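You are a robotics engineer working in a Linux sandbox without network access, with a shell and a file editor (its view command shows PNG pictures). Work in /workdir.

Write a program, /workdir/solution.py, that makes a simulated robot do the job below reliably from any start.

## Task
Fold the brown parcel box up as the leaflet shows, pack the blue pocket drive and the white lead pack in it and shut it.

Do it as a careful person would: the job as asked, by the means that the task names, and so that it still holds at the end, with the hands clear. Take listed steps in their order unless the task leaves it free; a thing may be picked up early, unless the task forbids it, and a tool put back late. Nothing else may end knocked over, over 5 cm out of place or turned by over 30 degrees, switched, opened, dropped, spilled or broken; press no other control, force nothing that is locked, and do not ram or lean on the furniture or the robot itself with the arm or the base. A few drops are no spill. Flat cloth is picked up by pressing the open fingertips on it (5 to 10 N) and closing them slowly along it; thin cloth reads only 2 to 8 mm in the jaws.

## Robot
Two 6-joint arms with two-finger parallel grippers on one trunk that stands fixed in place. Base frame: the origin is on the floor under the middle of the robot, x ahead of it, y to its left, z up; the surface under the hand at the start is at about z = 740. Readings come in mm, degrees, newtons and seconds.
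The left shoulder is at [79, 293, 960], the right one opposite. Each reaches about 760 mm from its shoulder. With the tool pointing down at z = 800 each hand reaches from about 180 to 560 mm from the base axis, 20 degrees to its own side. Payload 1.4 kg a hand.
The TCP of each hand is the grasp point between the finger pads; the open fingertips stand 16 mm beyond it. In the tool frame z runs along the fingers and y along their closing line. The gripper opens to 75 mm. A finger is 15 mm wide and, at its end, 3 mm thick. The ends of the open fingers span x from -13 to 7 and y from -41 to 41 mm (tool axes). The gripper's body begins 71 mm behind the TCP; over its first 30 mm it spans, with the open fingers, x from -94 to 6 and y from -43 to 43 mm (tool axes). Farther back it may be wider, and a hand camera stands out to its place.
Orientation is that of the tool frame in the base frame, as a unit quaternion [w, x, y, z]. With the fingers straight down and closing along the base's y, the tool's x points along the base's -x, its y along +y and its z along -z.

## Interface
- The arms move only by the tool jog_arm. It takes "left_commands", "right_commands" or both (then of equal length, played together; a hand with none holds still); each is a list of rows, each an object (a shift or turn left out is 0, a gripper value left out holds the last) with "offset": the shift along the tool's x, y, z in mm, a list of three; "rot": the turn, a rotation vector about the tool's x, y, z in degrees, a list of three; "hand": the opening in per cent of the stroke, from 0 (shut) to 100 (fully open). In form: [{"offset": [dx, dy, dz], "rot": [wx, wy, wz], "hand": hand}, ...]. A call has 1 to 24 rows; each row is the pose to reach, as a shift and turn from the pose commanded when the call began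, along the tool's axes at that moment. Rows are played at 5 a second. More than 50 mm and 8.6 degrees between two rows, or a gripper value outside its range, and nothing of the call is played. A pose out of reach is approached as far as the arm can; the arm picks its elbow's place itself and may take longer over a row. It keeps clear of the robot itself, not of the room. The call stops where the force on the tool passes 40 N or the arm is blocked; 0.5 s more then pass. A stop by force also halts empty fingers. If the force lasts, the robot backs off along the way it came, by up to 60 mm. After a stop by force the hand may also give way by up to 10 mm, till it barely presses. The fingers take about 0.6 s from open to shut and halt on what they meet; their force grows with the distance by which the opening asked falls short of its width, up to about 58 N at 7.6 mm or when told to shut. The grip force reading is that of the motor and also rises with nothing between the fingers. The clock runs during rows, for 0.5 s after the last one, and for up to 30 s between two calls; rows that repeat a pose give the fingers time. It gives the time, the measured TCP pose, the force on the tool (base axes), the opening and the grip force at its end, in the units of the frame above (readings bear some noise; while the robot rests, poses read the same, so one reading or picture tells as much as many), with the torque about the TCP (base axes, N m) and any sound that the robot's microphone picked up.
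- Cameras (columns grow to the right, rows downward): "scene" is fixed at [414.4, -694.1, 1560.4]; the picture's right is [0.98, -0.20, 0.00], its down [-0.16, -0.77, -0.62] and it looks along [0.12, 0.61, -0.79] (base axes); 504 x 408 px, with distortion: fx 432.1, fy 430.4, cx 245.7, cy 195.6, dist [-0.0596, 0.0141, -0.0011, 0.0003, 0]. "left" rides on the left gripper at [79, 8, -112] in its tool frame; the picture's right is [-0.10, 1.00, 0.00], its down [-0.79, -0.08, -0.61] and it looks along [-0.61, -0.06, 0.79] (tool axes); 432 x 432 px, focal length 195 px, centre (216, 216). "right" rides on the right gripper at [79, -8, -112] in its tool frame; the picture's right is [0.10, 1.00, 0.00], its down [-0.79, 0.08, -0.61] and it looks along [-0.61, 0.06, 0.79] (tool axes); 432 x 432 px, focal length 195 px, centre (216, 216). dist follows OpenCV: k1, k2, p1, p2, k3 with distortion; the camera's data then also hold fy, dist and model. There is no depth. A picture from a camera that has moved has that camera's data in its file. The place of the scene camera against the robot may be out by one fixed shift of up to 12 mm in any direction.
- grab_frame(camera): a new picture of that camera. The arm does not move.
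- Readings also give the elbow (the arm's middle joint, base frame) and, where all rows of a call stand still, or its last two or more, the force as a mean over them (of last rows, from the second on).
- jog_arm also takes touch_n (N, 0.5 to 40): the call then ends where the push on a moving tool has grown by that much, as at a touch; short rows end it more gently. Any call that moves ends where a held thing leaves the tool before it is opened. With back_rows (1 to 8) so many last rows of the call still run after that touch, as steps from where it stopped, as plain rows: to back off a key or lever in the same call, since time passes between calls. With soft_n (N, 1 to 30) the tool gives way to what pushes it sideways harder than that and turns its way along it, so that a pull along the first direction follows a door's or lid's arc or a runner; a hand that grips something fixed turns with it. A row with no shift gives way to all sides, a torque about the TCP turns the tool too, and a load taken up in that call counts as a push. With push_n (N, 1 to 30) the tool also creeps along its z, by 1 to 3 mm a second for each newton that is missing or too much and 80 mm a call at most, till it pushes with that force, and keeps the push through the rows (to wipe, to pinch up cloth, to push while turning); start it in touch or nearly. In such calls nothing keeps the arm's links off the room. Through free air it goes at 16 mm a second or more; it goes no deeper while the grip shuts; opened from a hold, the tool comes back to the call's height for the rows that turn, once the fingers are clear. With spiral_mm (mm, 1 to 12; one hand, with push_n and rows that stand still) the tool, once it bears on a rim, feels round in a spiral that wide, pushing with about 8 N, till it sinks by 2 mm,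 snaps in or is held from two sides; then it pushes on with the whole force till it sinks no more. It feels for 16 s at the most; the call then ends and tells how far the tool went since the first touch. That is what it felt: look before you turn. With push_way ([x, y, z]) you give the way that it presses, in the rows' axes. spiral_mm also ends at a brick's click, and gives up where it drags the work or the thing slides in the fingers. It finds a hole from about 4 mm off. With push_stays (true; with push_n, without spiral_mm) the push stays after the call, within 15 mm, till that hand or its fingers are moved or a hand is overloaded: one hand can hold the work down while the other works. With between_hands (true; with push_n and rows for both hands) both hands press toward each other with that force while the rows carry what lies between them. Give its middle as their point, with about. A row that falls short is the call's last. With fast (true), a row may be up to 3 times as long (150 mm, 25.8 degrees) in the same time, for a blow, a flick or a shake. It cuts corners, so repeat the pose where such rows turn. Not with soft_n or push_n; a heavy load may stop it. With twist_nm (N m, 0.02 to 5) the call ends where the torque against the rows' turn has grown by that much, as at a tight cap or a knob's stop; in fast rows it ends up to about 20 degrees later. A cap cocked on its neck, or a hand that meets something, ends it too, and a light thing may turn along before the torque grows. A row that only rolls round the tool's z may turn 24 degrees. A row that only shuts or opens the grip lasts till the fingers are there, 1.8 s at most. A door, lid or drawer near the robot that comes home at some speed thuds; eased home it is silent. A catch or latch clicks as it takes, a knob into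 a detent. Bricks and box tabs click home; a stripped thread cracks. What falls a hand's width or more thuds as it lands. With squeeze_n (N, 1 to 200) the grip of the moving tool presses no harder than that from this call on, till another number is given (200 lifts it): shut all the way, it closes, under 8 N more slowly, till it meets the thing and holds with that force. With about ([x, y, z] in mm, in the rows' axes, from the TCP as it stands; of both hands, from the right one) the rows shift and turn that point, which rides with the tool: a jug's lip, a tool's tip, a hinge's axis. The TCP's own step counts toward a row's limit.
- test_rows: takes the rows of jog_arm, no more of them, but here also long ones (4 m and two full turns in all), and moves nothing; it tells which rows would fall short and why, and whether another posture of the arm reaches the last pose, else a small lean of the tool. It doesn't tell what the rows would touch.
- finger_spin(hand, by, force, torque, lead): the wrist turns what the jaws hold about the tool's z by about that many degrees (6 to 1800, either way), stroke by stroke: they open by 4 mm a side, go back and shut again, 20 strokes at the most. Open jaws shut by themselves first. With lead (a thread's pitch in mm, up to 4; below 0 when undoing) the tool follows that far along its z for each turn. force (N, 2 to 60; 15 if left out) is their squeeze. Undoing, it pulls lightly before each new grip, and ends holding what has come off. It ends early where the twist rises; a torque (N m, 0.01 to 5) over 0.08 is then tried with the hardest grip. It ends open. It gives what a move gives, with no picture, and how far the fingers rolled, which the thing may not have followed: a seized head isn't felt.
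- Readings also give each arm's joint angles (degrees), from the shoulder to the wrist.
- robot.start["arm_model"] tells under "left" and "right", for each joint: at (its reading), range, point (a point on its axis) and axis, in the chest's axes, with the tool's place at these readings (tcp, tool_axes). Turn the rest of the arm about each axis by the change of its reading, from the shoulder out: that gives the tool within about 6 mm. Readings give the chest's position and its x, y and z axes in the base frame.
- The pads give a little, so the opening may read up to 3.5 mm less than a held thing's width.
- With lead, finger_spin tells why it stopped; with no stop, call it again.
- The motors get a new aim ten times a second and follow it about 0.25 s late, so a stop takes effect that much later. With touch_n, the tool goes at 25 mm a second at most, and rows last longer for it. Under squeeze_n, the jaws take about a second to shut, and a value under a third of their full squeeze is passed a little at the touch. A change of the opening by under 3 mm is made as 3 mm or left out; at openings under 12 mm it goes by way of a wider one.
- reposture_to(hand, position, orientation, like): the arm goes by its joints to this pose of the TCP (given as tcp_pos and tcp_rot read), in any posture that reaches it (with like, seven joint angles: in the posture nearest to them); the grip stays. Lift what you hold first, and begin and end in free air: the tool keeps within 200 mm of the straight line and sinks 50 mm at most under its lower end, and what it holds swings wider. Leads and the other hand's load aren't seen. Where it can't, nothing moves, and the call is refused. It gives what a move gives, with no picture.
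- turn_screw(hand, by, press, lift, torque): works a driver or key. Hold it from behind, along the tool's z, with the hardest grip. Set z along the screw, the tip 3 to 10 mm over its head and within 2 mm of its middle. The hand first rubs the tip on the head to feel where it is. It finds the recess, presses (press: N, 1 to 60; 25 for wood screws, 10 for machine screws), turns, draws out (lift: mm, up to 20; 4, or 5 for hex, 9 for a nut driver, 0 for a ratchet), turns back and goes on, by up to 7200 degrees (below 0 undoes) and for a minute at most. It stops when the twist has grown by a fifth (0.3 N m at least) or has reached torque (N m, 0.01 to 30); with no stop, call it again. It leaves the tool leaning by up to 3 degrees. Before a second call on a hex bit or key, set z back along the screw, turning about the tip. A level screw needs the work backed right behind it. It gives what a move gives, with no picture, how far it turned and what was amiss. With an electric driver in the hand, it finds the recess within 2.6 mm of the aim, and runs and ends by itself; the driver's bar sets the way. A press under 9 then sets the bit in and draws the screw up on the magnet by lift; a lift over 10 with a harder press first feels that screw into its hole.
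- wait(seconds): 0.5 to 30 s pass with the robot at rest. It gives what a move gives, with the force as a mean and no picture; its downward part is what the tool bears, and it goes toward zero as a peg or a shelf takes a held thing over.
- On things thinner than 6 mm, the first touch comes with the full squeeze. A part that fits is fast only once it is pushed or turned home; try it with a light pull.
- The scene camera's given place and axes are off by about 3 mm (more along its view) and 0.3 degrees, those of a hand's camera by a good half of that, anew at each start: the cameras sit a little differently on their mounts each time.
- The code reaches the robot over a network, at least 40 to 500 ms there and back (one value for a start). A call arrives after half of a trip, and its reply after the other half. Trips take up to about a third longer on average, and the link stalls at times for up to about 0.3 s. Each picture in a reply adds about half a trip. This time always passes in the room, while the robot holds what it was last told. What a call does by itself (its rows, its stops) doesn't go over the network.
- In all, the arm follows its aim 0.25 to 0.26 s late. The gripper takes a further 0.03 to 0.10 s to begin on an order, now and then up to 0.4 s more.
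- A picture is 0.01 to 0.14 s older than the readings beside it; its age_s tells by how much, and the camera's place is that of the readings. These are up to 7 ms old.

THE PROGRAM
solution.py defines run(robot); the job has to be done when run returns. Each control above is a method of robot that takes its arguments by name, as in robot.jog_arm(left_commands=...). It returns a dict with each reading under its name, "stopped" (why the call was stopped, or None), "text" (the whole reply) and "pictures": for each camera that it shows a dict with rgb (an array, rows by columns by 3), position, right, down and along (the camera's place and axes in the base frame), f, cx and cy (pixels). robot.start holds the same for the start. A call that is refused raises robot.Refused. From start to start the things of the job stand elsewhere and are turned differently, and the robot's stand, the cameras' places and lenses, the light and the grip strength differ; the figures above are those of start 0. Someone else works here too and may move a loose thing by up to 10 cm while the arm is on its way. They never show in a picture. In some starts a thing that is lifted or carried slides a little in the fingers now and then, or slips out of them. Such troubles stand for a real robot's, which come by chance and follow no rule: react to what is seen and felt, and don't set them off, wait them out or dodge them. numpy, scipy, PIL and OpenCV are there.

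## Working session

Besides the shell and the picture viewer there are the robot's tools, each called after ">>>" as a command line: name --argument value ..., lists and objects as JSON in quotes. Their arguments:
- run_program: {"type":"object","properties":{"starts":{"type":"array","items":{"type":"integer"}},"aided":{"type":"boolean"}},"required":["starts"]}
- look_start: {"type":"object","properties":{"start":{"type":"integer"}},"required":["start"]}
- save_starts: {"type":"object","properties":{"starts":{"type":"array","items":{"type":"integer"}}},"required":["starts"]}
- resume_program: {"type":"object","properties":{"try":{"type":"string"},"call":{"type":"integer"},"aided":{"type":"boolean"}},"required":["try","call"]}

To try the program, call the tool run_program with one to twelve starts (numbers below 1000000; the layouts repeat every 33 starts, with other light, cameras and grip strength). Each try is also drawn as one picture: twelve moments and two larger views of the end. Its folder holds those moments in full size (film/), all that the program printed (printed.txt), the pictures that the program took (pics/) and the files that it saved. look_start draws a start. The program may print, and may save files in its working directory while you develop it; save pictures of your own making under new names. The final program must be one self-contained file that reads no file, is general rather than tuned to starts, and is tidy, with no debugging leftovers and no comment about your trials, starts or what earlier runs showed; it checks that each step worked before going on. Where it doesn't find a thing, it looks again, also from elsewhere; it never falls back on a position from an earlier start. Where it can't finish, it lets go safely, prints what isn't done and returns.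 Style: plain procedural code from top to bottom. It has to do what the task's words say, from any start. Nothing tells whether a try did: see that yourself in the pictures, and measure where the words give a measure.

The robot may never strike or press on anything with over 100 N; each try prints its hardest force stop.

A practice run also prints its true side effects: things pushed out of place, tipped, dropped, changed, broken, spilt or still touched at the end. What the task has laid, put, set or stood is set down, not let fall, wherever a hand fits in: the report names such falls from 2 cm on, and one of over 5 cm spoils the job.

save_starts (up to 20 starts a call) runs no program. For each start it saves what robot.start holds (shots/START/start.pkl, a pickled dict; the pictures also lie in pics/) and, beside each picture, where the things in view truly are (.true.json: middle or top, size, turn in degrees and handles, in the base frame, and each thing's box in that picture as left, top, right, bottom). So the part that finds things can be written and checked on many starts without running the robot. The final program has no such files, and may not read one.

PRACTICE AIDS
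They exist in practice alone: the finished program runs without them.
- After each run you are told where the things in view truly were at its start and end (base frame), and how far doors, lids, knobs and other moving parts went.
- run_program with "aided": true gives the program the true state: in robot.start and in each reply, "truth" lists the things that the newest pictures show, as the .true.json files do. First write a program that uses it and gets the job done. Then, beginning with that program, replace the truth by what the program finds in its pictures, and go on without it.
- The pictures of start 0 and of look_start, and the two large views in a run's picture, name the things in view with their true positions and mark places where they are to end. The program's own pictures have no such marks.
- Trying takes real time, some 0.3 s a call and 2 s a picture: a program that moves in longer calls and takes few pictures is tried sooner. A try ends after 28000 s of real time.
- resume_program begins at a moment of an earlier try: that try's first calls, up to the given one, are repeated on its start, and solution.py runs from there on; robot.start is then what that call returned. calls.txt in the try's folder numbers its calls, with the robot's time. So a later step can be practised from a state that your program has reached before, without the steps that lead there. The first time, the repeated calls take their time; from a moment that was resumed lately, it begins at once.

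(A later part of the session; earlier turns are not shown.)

```bash
cd /workdir; cat f/g_fold.py
```

```text
# ---------------------------------------------------------------- folding

# Creases that one hand folds alone: a point on it, the bearing of its panel, the panel's length, where to look from.
CREASES = {'side+': ((HALF_X, 0), 0, WALL, 70), 'side-': ((-HALF_X, 0), 180, WALL, 70),
           'wing+': ((WING_X, 220), 0, WING, 260), 'wing-': ((-WING_X, 220), 180, WING, 260),
           'flap': ((0, 283.5), 90, FLAP, 280)}


PAR = dict(inset=10, tilt=-5, squeeze=14, rows=6, lead=4)


def crease_stroke(name, camera_side):
    """One fingertip pins the card inside the crease; the other takes the panel's edge and rolls it over that tip.

    Folded card springs back by half, so a stroke begins where the last one left the panel, and the last one
    presses the panel nearly flat. Gives the stroke's stages."""
    point, heading, length, _ = CREASES[name]
    K, angle, press, most = frame((*point, 0), turn(Z, heading)), max(S['box']['angles'][name], 0), 20.0, 38.0
    inset = PAR['inset'] if angle < 4 else min(66 - length * cos(angle), length + 7)
    tilt, span, rim = PAR['tilt'] if angle < 4 else -3, inset + length * cos(angle), length * sin(angle)

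    def axes(roll):
        return turn(Y, -roll) @ tool_axes(camera_side * Y)

    def pin(roll, gap, force, lift=0.0, jaws=None, inward=0.0, lead=0.0):
        return moved(K, touch((-inset - inward, 0, CARD + lift), axes(roll), gap, (lead, 0, -force), -X, jaws=jaws))

    def gap_at(roll):
        folds = np.arange(angle, 100 + roll)
        along, up = inset + length * cos(folds), length * sin(folds) - 1.5
        miss = np.abs(up * cos(roll) - along * sin(roll) - (rim + span * sin(3) - 1.5))
        return (along * cos(roll) + up * sin(roll))[miss.argmin()] if len(folds) else span

    def flatten(fold, force):
        s = inset * sin(most)
        along, up = s * cos(fold) + 1.5 * sin(fold), s * sin(fold) - 1.5 * cos(fold) + 1.5
        gap, slant = np.hypot(inset + along, up - CARD), 0.6 * (180 - fold)
        roll = min(most, bearing(up - CARD - 2, inset + along))
        return moved(K, touch((along, 0, up), axes(roll), gap, (-force * sin(slant), 0, -force * cos(slant))))

    stages = [[pin(tilt, min(span + 11, OPEN), force, lift, inward=3) for lift, force in
               ((55 + rim, 0), (15 + rim, 0), (17, 0), (4, 0), (-1, 0), (0, press / 2), (0, press))]]
    rolls = np.linspace(tilt, most, PAR['rows'] + 1 if angle < 4 else 9)
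    if angle < 55:
        gap = gap_at(most)
        stages += [[pin(tilt, span, press, jaws=span - 13)] * 4, [pin(a, gap_at(a), press, jaws=gap_at(a) - 13) for a in rolls[1:]]]
        if angle > 30:
            gaps = np.linspace(gap, inset * cos(most), 5)[1:]
            stages[-1] += [pin(most, gap, press, jaws=max(gap - 13, gaps[-1] - 4), lead=-3) for gap in gaps]
            gap = gaps[-1]
    else:
        gap = inset * cos(most) + 1.5
        stages += [[pin(a, OPEN, press, inward=3) for a in rolls[1:-2]] + [pin(most, 66, press, lead=-2)],
                   [pin(most, g, press, lead=-4) for g in np.linspace(60, gap, 5)]]
        folds = np.linspace(134, 166, 7)
        stages += [[flatten(fold, length / 3) for fold in folds],
                   [flatten(fold, length / 3 * (fold - 110) / 66) for fold in folds[-2::-1]] + [pin(most, gap, press / 2)]]
    out = [pin(most - 20 * t, gap + t * (OPEN - gap), press * (0.9 - 0.8 * t), lead=PAR['lead']) for t in np.arange(1, 7) / 6]
    return stages + [out + [pin(most - back, OPEN, 0, lift) for lift, back in ((4, 20), (25, 26), (55, 32), (90, 36))]]


def fold_alone(name, enough, tries):
    """Folds a side, a wing or the flap till it stays at that angle."""
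    box, behind = S['box'], -1 if name[-1] == '-' else 1
    ways = [(hand, side * behind * outward(hand)[1]) for hand in (S['back hand'], S['front hand']) for side in MARK]
    if name[:4] != 'side':
        ways = ways[:2]
    used = [ways[0][0], (box['angles'][name] - 5, box['angles'][name] + 5)]

    def done():
        hand, limits = used
        park(other(hand))
        creases = {name: limits}
        if name[:4] == 'side' and limits[1] > 90:
            creases.update({ear + name[4]: (-35, 8) for ear in ('front ear', 'back ear')})
        look_at_box({hand: CREASES[name][3] * outward(hand)[1]}, creases)
        return box['angles'][name] >= enough

    def act():
        hand, side = ways[ready_for([{hand: sum(crease_stroke(name, side), [])} for hand, side in ways])]
        down, *stages = crease_stroke(name, side)
        before = box['angles'][name]
        used[:] = hand, (max(before - 8, -2), min(before + 55, 102))
        park(other(hand))
        go_to(hand, down[0])
        follow({hand: down}, 25)
        for stage in stages:
            follow({hand: stage}, squeeze_n=PAR['squeeze'])
        box['angles'][name] = np.interp(before, (0, 25, 54, 55, 90), (12, 48, 72, 84, 92))

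    until(f'Folding the {name}', done, act, tries)


def hand_axes(hand, lean, roll=0.0):
    return turn(Y, roll) @ tool_axes(outward(hand), lean)


def hold_path(hand, y, force):
    """Closed fingers come down on the base and pin it."""
    return [touch((0, y, CARD + z), hand_axes(hand, 33), push=-f * Z, across=4)
            for z, f in ((90, 0), (50, 0), (15, 0), (4, 0), (0, 0), (0, force / 2), (0, force))]


def hold(hand, path):
    go_to(hand, path[0])
    follow({hand: path})


def let_go(hand, path):
    follow({hand: path[-3::-1]})


def ear_job(end, s):
    """One hand clamps the side wall; the other swings its ear round and squeezes it back against that wall."""
    worker = S['front hand'] if end < 0 else S['back hand']
    holder, name, tilt = other(worker), ('front ear' if end < 0 else 'back ear') + MARK[s], 85.5
    up, R = np.array([s * cos(tilt), 0, sin(tilt)]), hand_axes(holder, 30 if s > 0 else 38, s * (90 - tilt))
    grip = np.array([s * HALF_X, 63 if end < 0 else -46, CARD / 2]) + 24 * up
    clamp = [touch(grip + z * up, R, jaws=jaws, push=-force * Z)
             for z, jaws, force in ((70, 37, 0), (30, 37, 0), (0, 37, 0), (0, 0, 0), (0, 0, 6), (0, 0, 12))]
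    R = hand_axes(worker, 25) if s > 0 else hand_axes(worker, 27, 12)
    hinge = np.array([s * (HALF_X + 45 * cos(tilt)), end * EAR_Y, 28])

    def swing(angle, effort=1.0):
        along, off = np.array([-s * sin(angle), end * cos(angle), 0]), np.array([s * cos(angle), end * sin(angle), 0])
        point = hinge + 35 * along + (1.5 + 13 * max(cos(angle), 0) + 12 * abs(sin(angle))) * off
        gap = s * (hinge - point)[0] + 1.5
        if angle < 140:
            gap = np.clip(gap + np.interp(angle, (110, 140), (20, 0)), 20, OPEN)
        return touch(point, R, gap, -effort * np.interp(angle, (0, 90, 130, 145), (0, 2, 2.4, 0)) * off, -s * X)

    start = min(S['box']['angles'][name], 60)
    first = swing(start - 18, 0)
    sweep = [beside(first, 50 * Z), beside(first, 20 * Z), first] + [swing(a) for a in np.arange(start, 100, 11)]
    squeeze = [swing(a) for a in np.linspace(105, 174, 8)]
    back = [swing(a, 0) for a in np.linspace(174, 70, 7)[1:]]
    return name, holder, worker, clamp, sweep, squeeze, back + [beside(back[-1], 50 * Z)]


def ear_needs(end, s):
    _, holder, worker, clamp, sweep, squeeze, back = ear_job(end, s)
    return {holder: clamp, worker: sweep + squeeze + back}


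def look_with_both(creases=None, front=-130, back=130):
    look_at_box({S['front hand']: front, S['back hand']: back}, creases)


def fold_ear(end, s):
    box, name = S['box'], ear_job(end, s)[0]
    limits = [box['angles'][name] - 12, box['angles'][name] + 12]

    def done():
        side = box['angles']['side' + MARK[s]]
        look_with_both({name: limits, 'side' + MARK[s]: (side - 6, side + 6)})
        return box['angles'][name] >= 78

    def act():
        ready_for([ear_needs(end, s)])
        _, holder, worker, clamp, sweep, squeeze, back = ear_job(end, s)
        limits[:] = min(box['angles'][name], 40) - 15, 100
        make_room(worker)
        go_to(holder, clamp[0])
        follow({holder: clamp[:3]}, 30)
        follow({holder: clamp[3:4] * 4 + clamp[4:]}, squeeze_n=200)
        go_to(worker, sweep[0])
        follow({worker: sweep})
        follow({worker: squeeze + squeeze[-1:] * 3 + back}, squeeze_n=20)
        box['angles'][name] = 83.0
        follow({holder: [clamp[3], beside(clamp[3], NONE, 20), clamp[2], clamp[2], clamp[0]]})

    until(f'Folding the {name}', done, act, 3)


def make_room(hand):
    """Keeps the hand on its own side of the box, so that the other one can come in."""
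    if at(inv(pose_of(S['box'])), hand_now(hand)['point']) @ outward(hand) < 115:
        park(hand)


def across_axes(lean):
    """The jaws close along the box's y, the camera faces the robot, and the top leans to the box's front."""
    return turn(X, lean) @ tool_axes(X)


def across_touch(point, lean, gap=0.0, push=NONE, way=Y, jaws=None):
    return touch(point, across_axes(lean), gap, push, way, -2, jaws)


def frontward(angle):
    return np.array([0, -cos(angle), sin(angle)])


def on_front(wall, top, s):
    """The wall's crease, the middle of its top, and the point s mm down the outside of the inner wall."""
    foot = np.array([8, -HALF_Y, CARD / 2])
    rim = foot + WALL * frontward(wall)
    edge, angle = rim + STRIP * frontward(wall + top), wall + 2 * top
    return foot, (rim + edge) / 2, edge + s * frontward(angle) + CARD / 2 * frontward(angle - 90)


def crease_moment(angle):
    return 6.8 * min(angle, 9 + 0.44 * (angle - 9))


def front_lift():
    """A finger's face takes the far edge of the flat front by friction and lifts it."""
    def at_edge(point, push=NONE):
        return across_touch(point, 12, OPEN, push, -Y)

    edge = on_front(0, 0, INNER)[2] * (1, 1, 0)
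    path = [at_edge(edge - 9 * Y + z * Z) for z in (60, 20, 5)] + [at_edge(edge - 9 * Y, -3 * Z)]
    path += [at_edge(edge, force * Y - 3 * Z) for force in (0, 3, 6, 6, 6)]
    path += [at_edge(on_front(a, a / 3, INNER)[2], (0, 5 if a < 12 else 4, min(a / 4, 1.5)))
             for a in (0, 1, 2, 4, 7, 10, 14, 18, 22, 26, 30)]
    return path + [beside(path[-1], (0, -y, z)) for y, z in ((5, -5), (25, -12), (45, -12), (45, 30))]


def front_roll():
    """A fingertip rolls the front over the ears, the jaws squeeze its two walls together and set its tabs in.

    Gives the roll, the squeeze, the setting of the tabs and the last push on the wall's top."""
    start = float(np.clip(S['box']['angles']['front'], 6, 14))

    def roll(wall, top, lean, gap, s=32):
        angle = wall + 2 * top
        foot, rim, point = on_front(wall, top, s)
        contact = on_front(wall, top, INNER)[2] if angle < 90 else point
        point = (contact - 14 * Z if angle < 90 else point) - np.interp(angle, (90, 120), (2, 0)) * Y
        point[2] = max(point[2], 7)
        if gap is None:
            return across_touch(point, lean, (point[1] + 83.1) / cos(lean), crease_moment(top) / s * cos(angle) * Z)
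        levers = np.array([[(contact - hinge)[2], (hinge - contact)[1]] for hinge in (foot, rim)])
        moments = [crease_moment(wall) * min(1, (wall - start) / 20), crease_moment(top)]
        push = np.append(0, np.linalg.solve(levers.T @ levers + 16 * np.eye(2), levers.T @ moments))
        return across_touch(point, lean, gap, push + unit(foot - contact) * np.interp(angle, (60, 110), (4, 0)))

    def low(gap, z, down=0.0, out=0.0, jaws=None):
        return across_touch((8, gap - 83.1, z), 0, gap, (0, -out, -down), jaws=jaws)

    def on_top(z, down=0.0):
        return across_touch((8, -76, z), 0, push=-down * Z)

    first = roll(start, 0, 25, 0)
    over = [beside(first, (0, -15, z)) for z in (60, 30, 22, 15, 7, 0)] + [first] * 2
    over += [roll(a, (a - start) / 2.4, 25, np.interp(a, (30, 54), (0, 60))) for a in np.linspace(start, 54, 11)]
    over += [roll(a, b, 25, 60) for a, b in np.linspace((60, 20), (82, 32), 7)]
    over += [roll(83, b, 25, 60) for b in np.linspace(35, 50, 6)]
    over += [roll(85, b, lean, 55) for b, lean in np.linspace((52, 24), (60, 20), 4)]
    squeeze = [roll(88, b, lean, None) for b, lean in np.linspace((62, 19), (70, 15), 4)]
    squeeze += [roll(90, b, lean, None, s) for b, lean, s in np.linspace((72, 13, 33), (84, 0, 38), 6)]
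    squeeze += squeeze[-1:] * 3 + [low(*row) for row in ((22, 12, 2), (27, 9, 4), (28, 6, 6), (28, 5, 4), (28, 8, -1))]
    tabs = [low(gap, 9) for gap in (24, 20, 16)] + [low(9.7, 9, jaws=0)] * 6
    tabs += [low(9.7, 9, down, out, 0) for down, out in ((8, 0), (16, 0), (22, 0), (22, 0), (22, 3), (22, 6), (22, 6))]
    tabs += [low(9.7, 9, 16, 6, 12.5)] * 5 + [low(9.7, 7, 10, 6, 0)] * 5 + [low(gap, 6) for gap in (13, 20, 30, 45, 45)]
    tabs += [low(45, 76)]
    push = [on_top(70)] * 4 + [on_top(58), on_top(54), on_top(53, 5)] + [on_top(52, f) for f in (10, 10, 15, 15, 20, 20)]
    return over, squeeze, tabs, push + [on_top(52), on_top(90)]


def front_needs():
    return {S['back hand']: hold_path(S['back hand'], 45, 18), S['front hand']: front_lift() + sum(front_roll(), [])}


def fold_front():
    box, front, back = S['box'], S['front hand'], S['back hand']
    pin = hold_path(back, 45, 18)

    def raised():
        look_with_both({'front': (-2, 30), 'inner': (-5, 25)}, -160)
        return box['angles']['front'] > 5

    def lift():
        ready_for([front_needs()])
        make_room(front)
        hold(back, pin)
        go_to(front, front_lift()[0])
        follow({front: front_lift()})
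        box['angles']['front'] = 10.0
        let_go(back, pin)

    def locked():
        if box['angles']['front'] < 40:
            return False
        look_with_both({'front': (30, 96), 'top': (0, 100), 'inner': (20, 100)})
        return box['angles']['front'] > 82 and S['clicks'] >= 2

    def roll():
        ready_for([front_needs()])
        over, squeeze, tabs, push = front_roll()
        make_room(front)
        hold(back, pin)
        if box['angles']['front'] < 82:
            go_to(front, over[0])
            box['angles'].update(front=45.0, top=30.0, inner=50.0)
            follow({front: over})
            follow({front: squeeze}, squeeze_n=30)
            follow({front: tabs}, squeeze_n=200)
        go_to(front, push[0])
        follow({front: push})
        if S['clicks']:
            box['angles'].update(front=90.0, top=90.0, inner=90.0)
        let_go(back, pin)

    until('Lifting the front', raised, lift, 4)
    until('Locking the front wall', locked, roll, 4)


def backward(angle):
    return np.array([0, cos(angle), sin(angle)])


def on_lid(wall, lid, s, off=0.0):
    """The point s mm along the lid and off mm outside it."""
    return np.array([0, HALF_Y, CARD / 2]) + WALL * backward(wall) + s * backward(wall + lid) + off * backward(wall + lid - 90)


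def back_swing():
    """The flap is pinched, and back wall and lid swing up by it as one. Gives the way in, the swing and the way out."""
    angles = S['box']['angles']
    start = max(angles['back'], 0)

    def on_flap(wall, jaws=0.0, s=19):
        lid = min(0.25 * (wall - start) + angles['lid'], 10)
        angle = wall + lid + np.interp(wall, (start, start + 30, 84), (angles['flap'], 45, 25))
        push = (0.8 * backward(wall + lid + 90) + 2 * backward(wall + lid)) * min((wall - start) / 15, 1) * (jaws == 0)
        R = across_axes(angle - 90) @ turn(Y, -25)
        return touch(on_lid(wall, lid, LID) + s * backward(angle), R, push=push, across=-2, jaws=jaws)

    swing = [on_flap(start)] * 4 + [on_flap(a) for a in np.linspace(start + 3, 84, 16)] + [on_flap(84)] * 2
    swing += [on_flap(a) for a in np.linspace(84, 36, 8)[1:]]
    return ([on_flap(start, 30, s) for s in (90, 45, 19)], swing,
            [on_flap(36, jaws, s) for jaws, s in ((15, 19), (40, 19), (40, 19), (40, 70))])


def back_needs():
    return {S['front hand']: hold_path(S['front hand'], -30, 15), S['back hand']: sum(back_swing(), [])}


def raise_back():
    box, front, back = S['box'], S['front hand'], S['back hand']
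    pin, limits = hold_path(front, -30, 15), {'flap': (30, 90)}

    def done():
        look_with_both(limits, back=260)
        return box['angles']['back'] > 22

    def act():
        ready_for([back_needs()])
        way_in, swing, way_out = back_swing()
        limits.update(back=(-2, 50), lid=(-12, 25))
        limits['flap'] = limits.pop('flap')
        make_room(back)
        hold(front, pin)
        go_to(back, way_in[0])
        follow({back: way_in}, 25)
        follow({back: swing + way_out}, squeeze_n=200)
        box['angles'].update(back=31.0, lid=0.0, flap=50.0)
        let_go(front, pin)

    until('Raising the back wall', done, act, 3)


def lid_push(angle, effort=1.0, off=0.0):
    """The back hand's waypoint for the lid at that angle to the table; late on, its other finger backs the wall."""
    angles = S['box']['angles']
    start = min(angles['back'] + angles['lid'], 60)
    wall = np.interp(angle, (start, 102), (min(angles['back'], start), 90.5))
    point = on_lid(wall, angle - wall, np.interp(angle, (70, 105), (125, 66)), 1.5 + off + np.interp(angle, (30, 70), (18, 0)))
    push = effort * np.interp(angle, (start, start + 20, 100, 110), (0, 0.7, 1, 2.5)) * backward(angle + 90)
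    lean = np.interp(angle, (120, 152, 168, 180), (-50, -35, -25, -22.5))
    R = across_axes(lean) @ turn(Y, np.interp(angle, (70, 120), (-15, 0)))
    return touch(point, R, np.interp(angle, (100, 125), (0, OPEN)), push, -Y, -2)


def lid_moves():
    """The stages of shutting the lid, each as hand: waypoints."""
    front, back, angles = S['front hand'], S['back hand'], S['box']['angles']
    start, rest = min(angles['back'] + angles['lid'], 60), min(angles['flap'], 75)

    def on_strip(z, force=0.0, y=-77):
        return across_touch((0, y, z), 52, push=(0, 0.3 * force, -force))

    def on_flap(lid, flap, off=0.0):
        point = on_lid(90.5, lid - 90.5, LID) + 28 * backward(lid + flap) + (3.5 + off) * backward(lid + flap - 90)
        return across_touch(point, 52, push=0.13 * max(flap - rest, 0) * backward(lid + flap + 90))

    first, last = lid_push(start, 0, 8), lid_push(180, 0)
    together = np.linspace(152, 169, 9)
    return [{front: [on_strip(100), on_strip(65), on_strip(56), on_strip(52, 5), on_strip(52, 10), on_strip(52, 10)]},
            {back: [beside(first, (0, 100, 90)), beside(first, (0, 70, 10)), beside(first, (0, 35, 5)), first]
             + [lid_push(a) for a in np.linspace(start, 150, 36)[1:]]},
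            {front: [on_strip(52), on_strip(60, 0, -85), on_strip(75, 0, -115), on_strip(125, 0, -125), on_flap(150, rest, 12)]
             + [on_flap(150, a) for a in np.linspace(rest, 108, 10)] + [on_flap(150, 108)]},
            {front: [on_flap(a, 108) for a in together] + [on_flap(169, 108)], back: [lid_push(a) for a in together]},
            {front: [on_strip(60, 0, -80), on_strip(80, 0, -120), on_strip(100, 0, -150)]},
            {back: [lid_push(a) for a in (171, 173, 175, 177, 178, 179, 179, 179)] + [last]
             + [beside(last, (0, y, z)) for y, z in ((4, 3), (9, 15), (15, 30), (40, 90))]}]


def lid_needs():
    return {hand: sum((stage.get(hand, []) for stage in lid_moves()), []) for hand in HANDS}


def shut_lid():
    box, limits = S['box'], {}

    def done():
        look_with_both(limits, back=130 if limits else 260)
        return box['angles']['back'] + box['angles']['lid'] > 174

    def act():
        ready_for([lid_needs()])
        stages = lid_moves()
        make_room(S['back hand'])
        limits.update(back=(20, 96), lid=(0, 100))
        for k, stage in enumerate(stages):
            for hand, path in stage.items() if k < 2 else ():
                rise(hand, free_height())
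                go_to(hand, path[0])
            follow(stage)
        box['angles'].update(back=89.0, lid=91.0, flap=90.0)

    until('Shutting the lid', done, act, 3)
```

```bash
cd /workdir; cat f/d_motion.py f/e_look.py f/z_run.py
```

```text
# ---------------------------------------------------------------- moving

def call(name, **arguments):
    try:
        reply = getattr(S['robot'], name)(**arguments)
    except S['robot'].Refused as refusal:
        raise Failed(f'a call was refused ({refusal})')
    if name != 'grab_frame':
        S['reply'] = reply
    S['clicks'] += str(reply.get('heard', '')).count('click')
    return reply


def play(moves, mm=40.0, rest=1, **options):
    """Runs the hands through their lists of (commanded pose, jaws) together, in rows of mm at the most."""
    rows = {hand: [(S['command'][hand], S['jaws'][hand])] for hand in moves}
    for i in range(max(map(len, moves.values())) + rest):
        legs = {hand: (rows[hand][-1], path[min(i, len(path) - 1)]) for hand, path in moves.items()}
        n = int(max(max(np.divide(apart(a[0], b[0]), (mm, 8.2))) for a, b in legs.values())) + 1
        for hand, (a, b) in legs.items():
            rows[hand] += [(blend(a[0], b[0], t), a[1] + t * (b[1] - a[1])) for t in np.arange(1, n + 1) / n]
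    rows = {hand: path[1:] for hand, path in rows.items()}
    while all(rows.values()):
        for hand, path in rows.items():
            steps = [(inv(S['command'][hand]) @ T, jaws) for T, jaws in path[:24]]
            options[hand + '_commands'] = [dict(offset=D[:3, 3].tolist(), rot=turn_vector(D[:3, :3]).tolist(),
                                                hand=float(np.clip(100 * jaws / OPEN, 0, 100))) for D, jaws in steps]
        reply = call('jog_arm', **options)
        stop = reply['stopped'] or ''
        row = re.search(r'row (\d+)', stop)
        done = int(row.group(1)) if row else len(steps)
        short = max([0.0] + [float(n) for n in re.findall(r'short by ([\d.]+) mm', reply['text'])])
        for hand, path in rows.items():
            S['command'][hand], S['jaws'][hand] = path[done - 1]
            if stop or short > 10 or 'push_n' in options:
                S['command'][hand] = read_pose(reply, hand)
            rows[hand] = path[done:] or (path[-1:] if stop else [])
        if short > 10:
            raise Failed('a pose was out of reach')
        if stop and ('left the tool' not in stop or S['carrying']):
            raise Failed(stop)


def follow(paths, mm=40.0, rest=1, **options):
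    """Runs the hands through waypoints given in the box's frame."""
    B = pose_of(S['box'])
    follow_in_room({hand: [moved(B, point) for point in path] for hand, path in paths.items()}, mm, rest, **options)


def follow_in_room(paths, mm=40.0, rest=1, **options):
    play({hand: [(command_for(hand, point), point['jaws']) for point in path] for hand, path in paths.items()},
         mm, rest, **options)


def trust_reading(hand):
    """In free air the hand stands near its command; where it does not, the command is not what it was taken for."""
    read = read_pose(S['reply'], hand)
    distance, angle = apart(read, S['command'][hand])
    if distance > 5 or angle > 1.5:
        S['command'][hand] = read


def travel(hand, waypoint):
    """Goes through free air to a waypoint in the room: by the joints, and without sinking on the way."""
    for _ in range(2):
        trust_reading(hand)
        ends = [S['command'][hand], command_for(hand, waypoint)]
        if max(apart(*ends)) < 0.5 and S['jaws'][hand] == waypoint['jaws']:
            return
        start, end = (joints_for(hand, T)[0] for T in ends)
        n = int(max(np.abs(end - start).max() / 6, apart(*ends)[0] / 40)) + 2
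        poses = [chain(hand, q)[2] for q in np.linspace(start, end, n)]
        for T, z in zip(poses, np.linspace(ends[0][2, 3], ends[1][2, 3], n)):
            T[2, 3] = max(T[2, 3], z)
        play({hand: [(T, waypoint['jaws']) for T in poses[1:]]}, 49)


def go_to(hand, waypoint):
    travel(hand, moved(pose_of(S['box']), waypoint))


def hand_now(hand):
    """The waypoint at which the hand stands."""
    T = true_pose(hand, read_pose(S['reply'], hand), S['fit'][hand])
    return touch(at(T, (-3, 0, TIP)), T[:3, :3], jaws=S['jaws'][hand])


def rise(hand, height):
    """Lifts the fingertips to that height: straight up, or a little toward the shoulder where the arm is stretched."""
    here = hand_now(hand)
    climb, inward = TABLE + height - here['point'][2], unit((arm_base(hand) - here['point']) * (1, 1, 0))
    if climb > 5:
        tops = [beside(here, climb * Z + shift * inward) for shift in (0, 15, 30, 60)]
        margins = reach_margin(hand, np.array([top['pose'] for top in tops]))
        follow_in_room({hand: [tops[np.minimum(margins, 1).argmax()]]}, 30)


def free_height():
    """A height at which a hand passes over all of the box."""
    return max(110.0, points_of(S['box'])[:, 2].max() + 40)


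def park(hand):
    spot = touch((300, 380 * SIDE[hand], TABLE + 190), tool_axes((-1, SIDE[hand], 0)), jaws=OPEN)
    if np.linalg.norm(hand_now(hand)['point'] - spot['point']) > 30:
        rise(hand, min(free_height(), 190))
        travel(hand, spot)


def other(hand):
    return HANDS[hand == 'left']


def back_off():
    """After a step went wrong: eases each hand's push, opens its fingers and draws it out along them."""
    S['carrying'] = False
    for hand in HANDS:
        here = hand_now(hand)
        jaws = min(S['reply'][hand + '_finger_gap'] + 12, OPEN)
        try:
            if here['point'][2] < TABLE + 100:
                out = unit(Z - here['pose'][:3, 2])
                follow_in_room({hand: [beside(here, out * d, jaws) for d in (0, 0, 0, 0, 10, 100)]}, 15)
            trust_reading(hand)
        except Failed as trouble:
            print(f'The {hand} hand did not get clear: {trouble}.')


def until(what, done, act, tries):
    """Acts and looks again till the step is seen to be done."""
    for left in range(tries, -1, -1):
        try:
            if done():
                return
            if left:
                act()
        except Failed as trouble:
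            print(f'{what}: {trouble}.')
            back_off()
    raise Failed(what + ' did not work')
# ---------------------------------------------------------------- looking

def camera_at(hand, read, fit):
    return true_pose(hand, read, fit) @ S['camera'][hand] @ frame(fit[14:17], turn(fit[11:14]))


def shoot(camera):
    view = new_view(call('grab_frame', camera=camera)['pictures'][camera])
    if camera == 'scene':
        return dict(view, pose=S['camera']['scene'])
    read = view['pose'] @ inv(S['camera'][camera])
    return dict(view, hand=camera, read=read, pose=camera_at(camera, read, S['fit'][camera]))


def view_from(hand, point, side, height):
    """Takes a picture with the fingers over the point and the camera on that side, or from as near as the arm gets."""
    toward = unit((arm_base(hand) - point) * (1, 1, 0))
    options = [touch((*(point + shift * toward)[:2], TABLE + height), tool_axes(unit(side) + swing * toward, lean), jaws=OPEN)
               for shift in (0, 30, 60, 100, 150, 200, -40, -80) for swing in (0, 0.4, 1, 3) for lean in (22, 10, 32)]
    margins = reach_margin(hand, np.array([option['pose'] for option in options]))
    rise(hand, min(height, free_height()))
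    travel(hand, options[np.minimum(margins, 4).argmax()])
    return shoot(hand)


def find_blank():
    """Finds the flat blank with the scene camera, looking again with the arms drawn back where it is not clear."""
    box = S['box']
    for hand in (None,) + HANDS:
        if hand:
            park(hand)
        view = shoot('scene')
        box['place'], match = find_anywhere([view], box)
        if match > 0.4 and fit_outline([view], box, (6, 3, 3))[0] > 0.7:
            return view
    raise Failed('the blank was not found')


def calibration_poses(hand, count):
    """Poses from which the hand's camera sees the blank, as unlike one another in their joint angles as can be."""
    B, options = pose_of(S['box']), []
    for aim, swing, lean, roll, distance in lattice((-110, 0, 110, 210), range(0, 360, 30), (-20, 0, 20, 35),
                                                    (-30, 0, 30), (210, 260)):
        R = turn(Z, swing) @ turn(X, roll) @ tool_axes(X, lean)
        T = frame(at(B, (0, aim, 0)) - R @ (S['camera'][hand][:3, 3] + distance * unit((-0.15, 0, 1))), R)
        if at(T, (0, 0, TIP))[2] > TABLE + 65 and max(T[0, 3] - 20, at(T, WRIST_IN_TOOL)[0]) < min(B[0, 3] + 40, 500):
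            options.append(T)
    options = np.array(options)
    options = options[(reach_margin(hand, options) > 8) & (options[:, 0, 3] > 260)]
    q = joints_for(hand, options)[0] * (2, 1, 1, 1, 1.5, 0.6)
    chosen = [np.linalg.norm(q - q.mean(0), axis=1).argmin()]
    while len(chosen) < count:
        chosen.append(np.linalg.norm(q[:, None] - q[chosen], axis=2).min(1).argmax())
    chosen[1:] = sorted(chosen[1:], key=lambda k: q[k, 5])
    return [touch(at(T, (-3, 0, TIP)), T[:3, :3], jaws=OPEN) for T in options[chosen]]


def sight_blank(view, rough):
    """The blank's pose as the camera sees it, with the weights of its six parts; None where it is not seen well."""
    blank = dict(S['box'])
    search_place([view], blank, 80 if rough else 24, 12 if rough else 4)
    match, (V,), slopes = fit_outline([view], blank, (16, 10, 6, 3, 3) if rough else (8, 4, 3), None, 0.01, (5, 15))
    slopes = slopes[:, 3:]
    if match < 0.8 or len(slopes) < 60:
        return None
    spread, axes = np.linalg.eigh(np.linalg.inv(slopes.T @ slopes) * 0.25 + np.diag([0.1**2] * 3 + [0.5**2] * 3))
    return dict(hand=view['hand'], read=view['read'], V=V, weights=(axes / np.sqrt(spread)).T)


def fit_arms(sightings, rough_place):
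    """Fits both arms' errors and the blank's place to all sightings of it; gives how badly each one fits."""
    spread = np.concatenate([ARM_SPREAD, ARM_SPREAD, (8, 8, 0.5)])
    mean = np.concatenate([ARM_MEAN, ARM_MEAN, rough_place])

    def parts(x):
        values = mean + x * spread
        return dict(left=values[:17], right=values[17:34]), values[34:]

    def misfit(x):
        fits, place = parts(x)
        errors = []
        for one in sightings:
            E = inv(camera_at(one['hand'], one['read'], fits[one['hand']])) @ on_table(place) @ inv(one['V'])
            errors.append(one['weights'] @ np.concatenate([turn_vector(E[:3, :3]), E[:3, 3]]))
        return np.concatenate(errors + [x])

    start = (np.concatenate([S['fit']['left'], S['fit']['right'], S['box']['place']]) - mean) / spread
    result = least_squares(misfit, least_squares(misfit, start, max_nfev=3).x, loss='soft_l1', f_scale=2, max_nfev=8)
    S['fit'], S['box']['place'] = parts(result.x)
    return np.linalg.norm(result.fun[:6 * len(sightings)].reshape(-1, 6), axis=1)


def calibrate():
    """Learns where the hands truly are from pictures of the flat blank, which must lie still meanwhile."""
    box, sightings = S['box'], []
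    find_blank()
    rough_place = box['place']
    for hand in HANDS[::-1]:
        park(other(hand))
        for waypoint in calibration_poses(hand, 8):
            travel(hand, waypoint)
            known = sum(one['hand'] == hand for one in sightings)
            S['views'].append(shoot(hand))
            sighting = sight_blank(S['views'][-1], known < 3)
            if sighting:
                sightings.append(sighting)
                misfits = fit_arms(sightings, rough_place)
        park(hand)
        if sum(one['hand'] == hand for one in sightings) < 5:
            raise Failed(f'the {hand} camera saw too little of the blank')
    blank, view = dict(box, place=rough_place), shoot('scene')
    if fit_outline([view], blank, (6, 3))[0] < 0.6 or np.abs(blank['place'] - rough_place).max() > 4 or misfits.max() > 12:
        raise Failed('the blank was moved')
    S['camera']['scene'] = on_table(box['place']) @ inv(on_table(blank['place'])) @ S['camera']['scene']
    S['views'].append(dict(view, pose=S['camera']['scene']))
    S['calibrated'] = True


def follow_box(views, creases, reach):
    """Updates the box's place and those creases (name: least and greatest angle) from the views, if they fit."""
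    box = dict(S['box'], angles=dict(S['box']['angles']))
    search_place(views, box, reach, reach / 3)
    fit_outline(views, box, (5,), {name: 8.0 if name in creases else 2.0 for name in box['angles']})
    box['angles'] = dict(S['box']['angles'])
    for name, (low, high) in creases.items():
        search_crease(views, box, name, low, high)
    match = fit_outline(views, box, (4, 3), {name: 3.0 if name in creases else 1.5 for name in box['angles']})[0]
    if match > 0.78:
        S['box']['place'] = box['place']
        S['box']['angles'].update({name: box['angles'][name] for name in creases})
    return match > 0.78


def view_of_box(hand, y):
    B = pose_of(S['box'])
    return view_from(hand, at(B, (0, y, 0)), B[:3, 1] * (1 if hand == S['back hand'] else -1), free_height())


def look_at_box(spots, creases=None):
    """Looks from the spots (hand: y on the box); where the box is not found, from farther off and all around."""
    creases = creases or {}
    views = [view_of_box(hand, y) for hand, y in spots.items()]
    if follow_box(views, creases, 32):
        return
    for hand in HANDS:
        park(hand)
    B = pose_of(S['box'])
    views = [shoot('scene')] + [view_from(hand, B[:3, 3] + 170 * SIDE[hand] * Y, SIDE[hand] * Y, 200) for hand in HANDS]
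    search_place(views, S['box'], 130, 45)
    for hand in HANDS:
        park(hand)
    everything = {name: (angle - 20, angle + 20) for name, angle in S['box']['angles'].items() if angle > 5}
    if not follow_box(views[1:] + [view_of_box(hand, y) for hand, y in spots.items()], {**everything, **creases}, 32):
        raise Failed('the box was not made out')


SURVEY = [('left', (420, 330)), ('left', (440, 130)), ('right', (420, -130)), ('right', (420, -400))]


def survey_view(hand, spot):
    return view_from(hand, np.array([*spot, TABLE]), SIDE[hand] * Y, 200)


def spot_item(item, views):
    """Takes the item's place from the view that shows it best, if one does."""
    place, match = max((find_anywhere([view], item) for view in views), key=lambda found: found[1])
    item['place'] = place if match > 0.55 else None
    return match > 0.55


def find_item(item):
    """Looks for an item, on the table or on the card, from one spot after another."""
    for hand, spot in SURVEY[:2] + [('left', (520, 200)), ('left', (330, 230)), ('left', (420, 0))] + SURVEY[2:]:
        park(other(hand))
        views = [survey_view(hand, spot), shoot('scene')]
        if spot_item(item, [dict(view, table=view['table'] + view['card']) for view in views]):
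            return
    raise Failed(f"the {item['name']} was not found")


def survey():
    """Finds the items, and charts how far each cell is from the table's rim and from what stands on the table."""
    for view in S['views']:
        if 'hand' in view:
            view['pose'] = camera_at(view['hand'], view['read'], S['fit'][view['hand']])
    views = []
    for hand, spot in SURVEY:
        park(other(hand))
        views.append(survey_view(hand, spot))
    free = (top_view(S['views'] + views, 'table') > 0.7).astype(np.uint8)
    for item in S['items']:
        if not spot_item(item, views[:2] + S['views'][-1:]):
            find_item(item)
    for thing in [S['box']] + S['items']:
        cells = (at(pose_of(thing), thing['points'])[:, :2] - CORNER) / CELL
        for k in range(len(thing['panels'])):
            cv2.fillConvexPoly(free, cv2.convexHull(cells[thing['owner'] == k, ::-1].astype(np.int32)), 1)
    free = cv2.morphologyEx(cv2.morphologyEx(free, cv2.MORPH_CLOSE, np.ones((9, 9))), cv2.MORPH_OPEN, np.ones((9, 9)))
    patches = cv2.connectedComponents(free)[1]
    free = (patches == np.bincount(patches[free > 0]).argmax()).astype(np.uint8)
    in_front = (free.cumsum(0) == 0) & (free.sum(0) > 25)
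    for name, inside in (('footing', free), ('room', free | in_front)):
        inward, outward = (cv2.distanceTransform(part, cv2.DIST_L2, 5) for part in (inside, 1 - inside))
        S[name] = (inward - outward) * CELL
    S['views'] = []


def charted(name, points):
    cell = np.clip((points[..., :2] - CORNER) / CELL + 0.5, 0, np.array(CELLS) - 1).astype(int)
    return S[name][cell[..., 0], cell[..., 1]]
# ---------------------------------------------------------------- the job

def begin(robot):
    cameras = {name: new_view(picture)['pose'] for name, picture in robot.start['pictures'].items()}
    poses = {hand: read_pose(robot.start, hand) for hand in HANDS}
    S.clear()
    S.update(robot=robot, reply=robot.start, command=poses, jaws={hand: OPEN for hand in HANDS},
             fit={hand: ARM_MEAN for hand in HANDS}, camera={hand: inv(poses[hand]) @ cameras[hand] for hand in HANDS},
             box=new_box(), views=[], clicks=0, carrying=False, calibrated=False,
             items=[new_item('lead pack', 'white', 100, 50, 20), new_item('pocket drive', 'blue', 98, 54, 17)])
    S['camera']['scene'] = cameras['scene']


def look_around():
    until('Calibrating the arms', lambda: S['calibrated'], calibrate, 3)
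    survey()
    S['box']['flip'] = 1.0 if cos(S['box']['place'][2]) < 0 else -1.0
    S['front hand'], S['back hand'] = HANDS[::int(S['box']['flip'])]


def clear_the_table():
    jobs = [ear_needs(end, s) for end in MARK for s in MARK] + [front_needs()]
    choose_home(jobs)
    zone = np.vstack([swept_points(job) for job in jobs])
    zone = at(on_table(S['home'], S['box']['flip']), zone[zone[:, 2] < 30])
    for item in sorted(S['items'], key=lambda item: item['place'][0]):
        set_aside(item, zone)


def fold_sides():
    fold_alone('side-', 85, 9)
    fold_alone('side+', 85, 9)


def fold_ears():
    for end in (-1, 1):
        for s in (1, -1):
            fold_ear(end, s)


def fold_flap_and_wings():
    fold_alone('flap', 44, 5)
    fold_alone('wing+', 86, 8)
    fold_alone('wing-', 86, 8)


def pack_items():
    for item, s in zip(S['items'], (-1, 1)):
        pack_item(item, s)


STEPS = [look_around, clear_the_table, fold_sides, fold_ears, fold_front, fold_flap_and_wings, raise_back, pack_items, shut_lid]


def run(robot):
    begin(robot)
    for step in STEPS:
        step()
```

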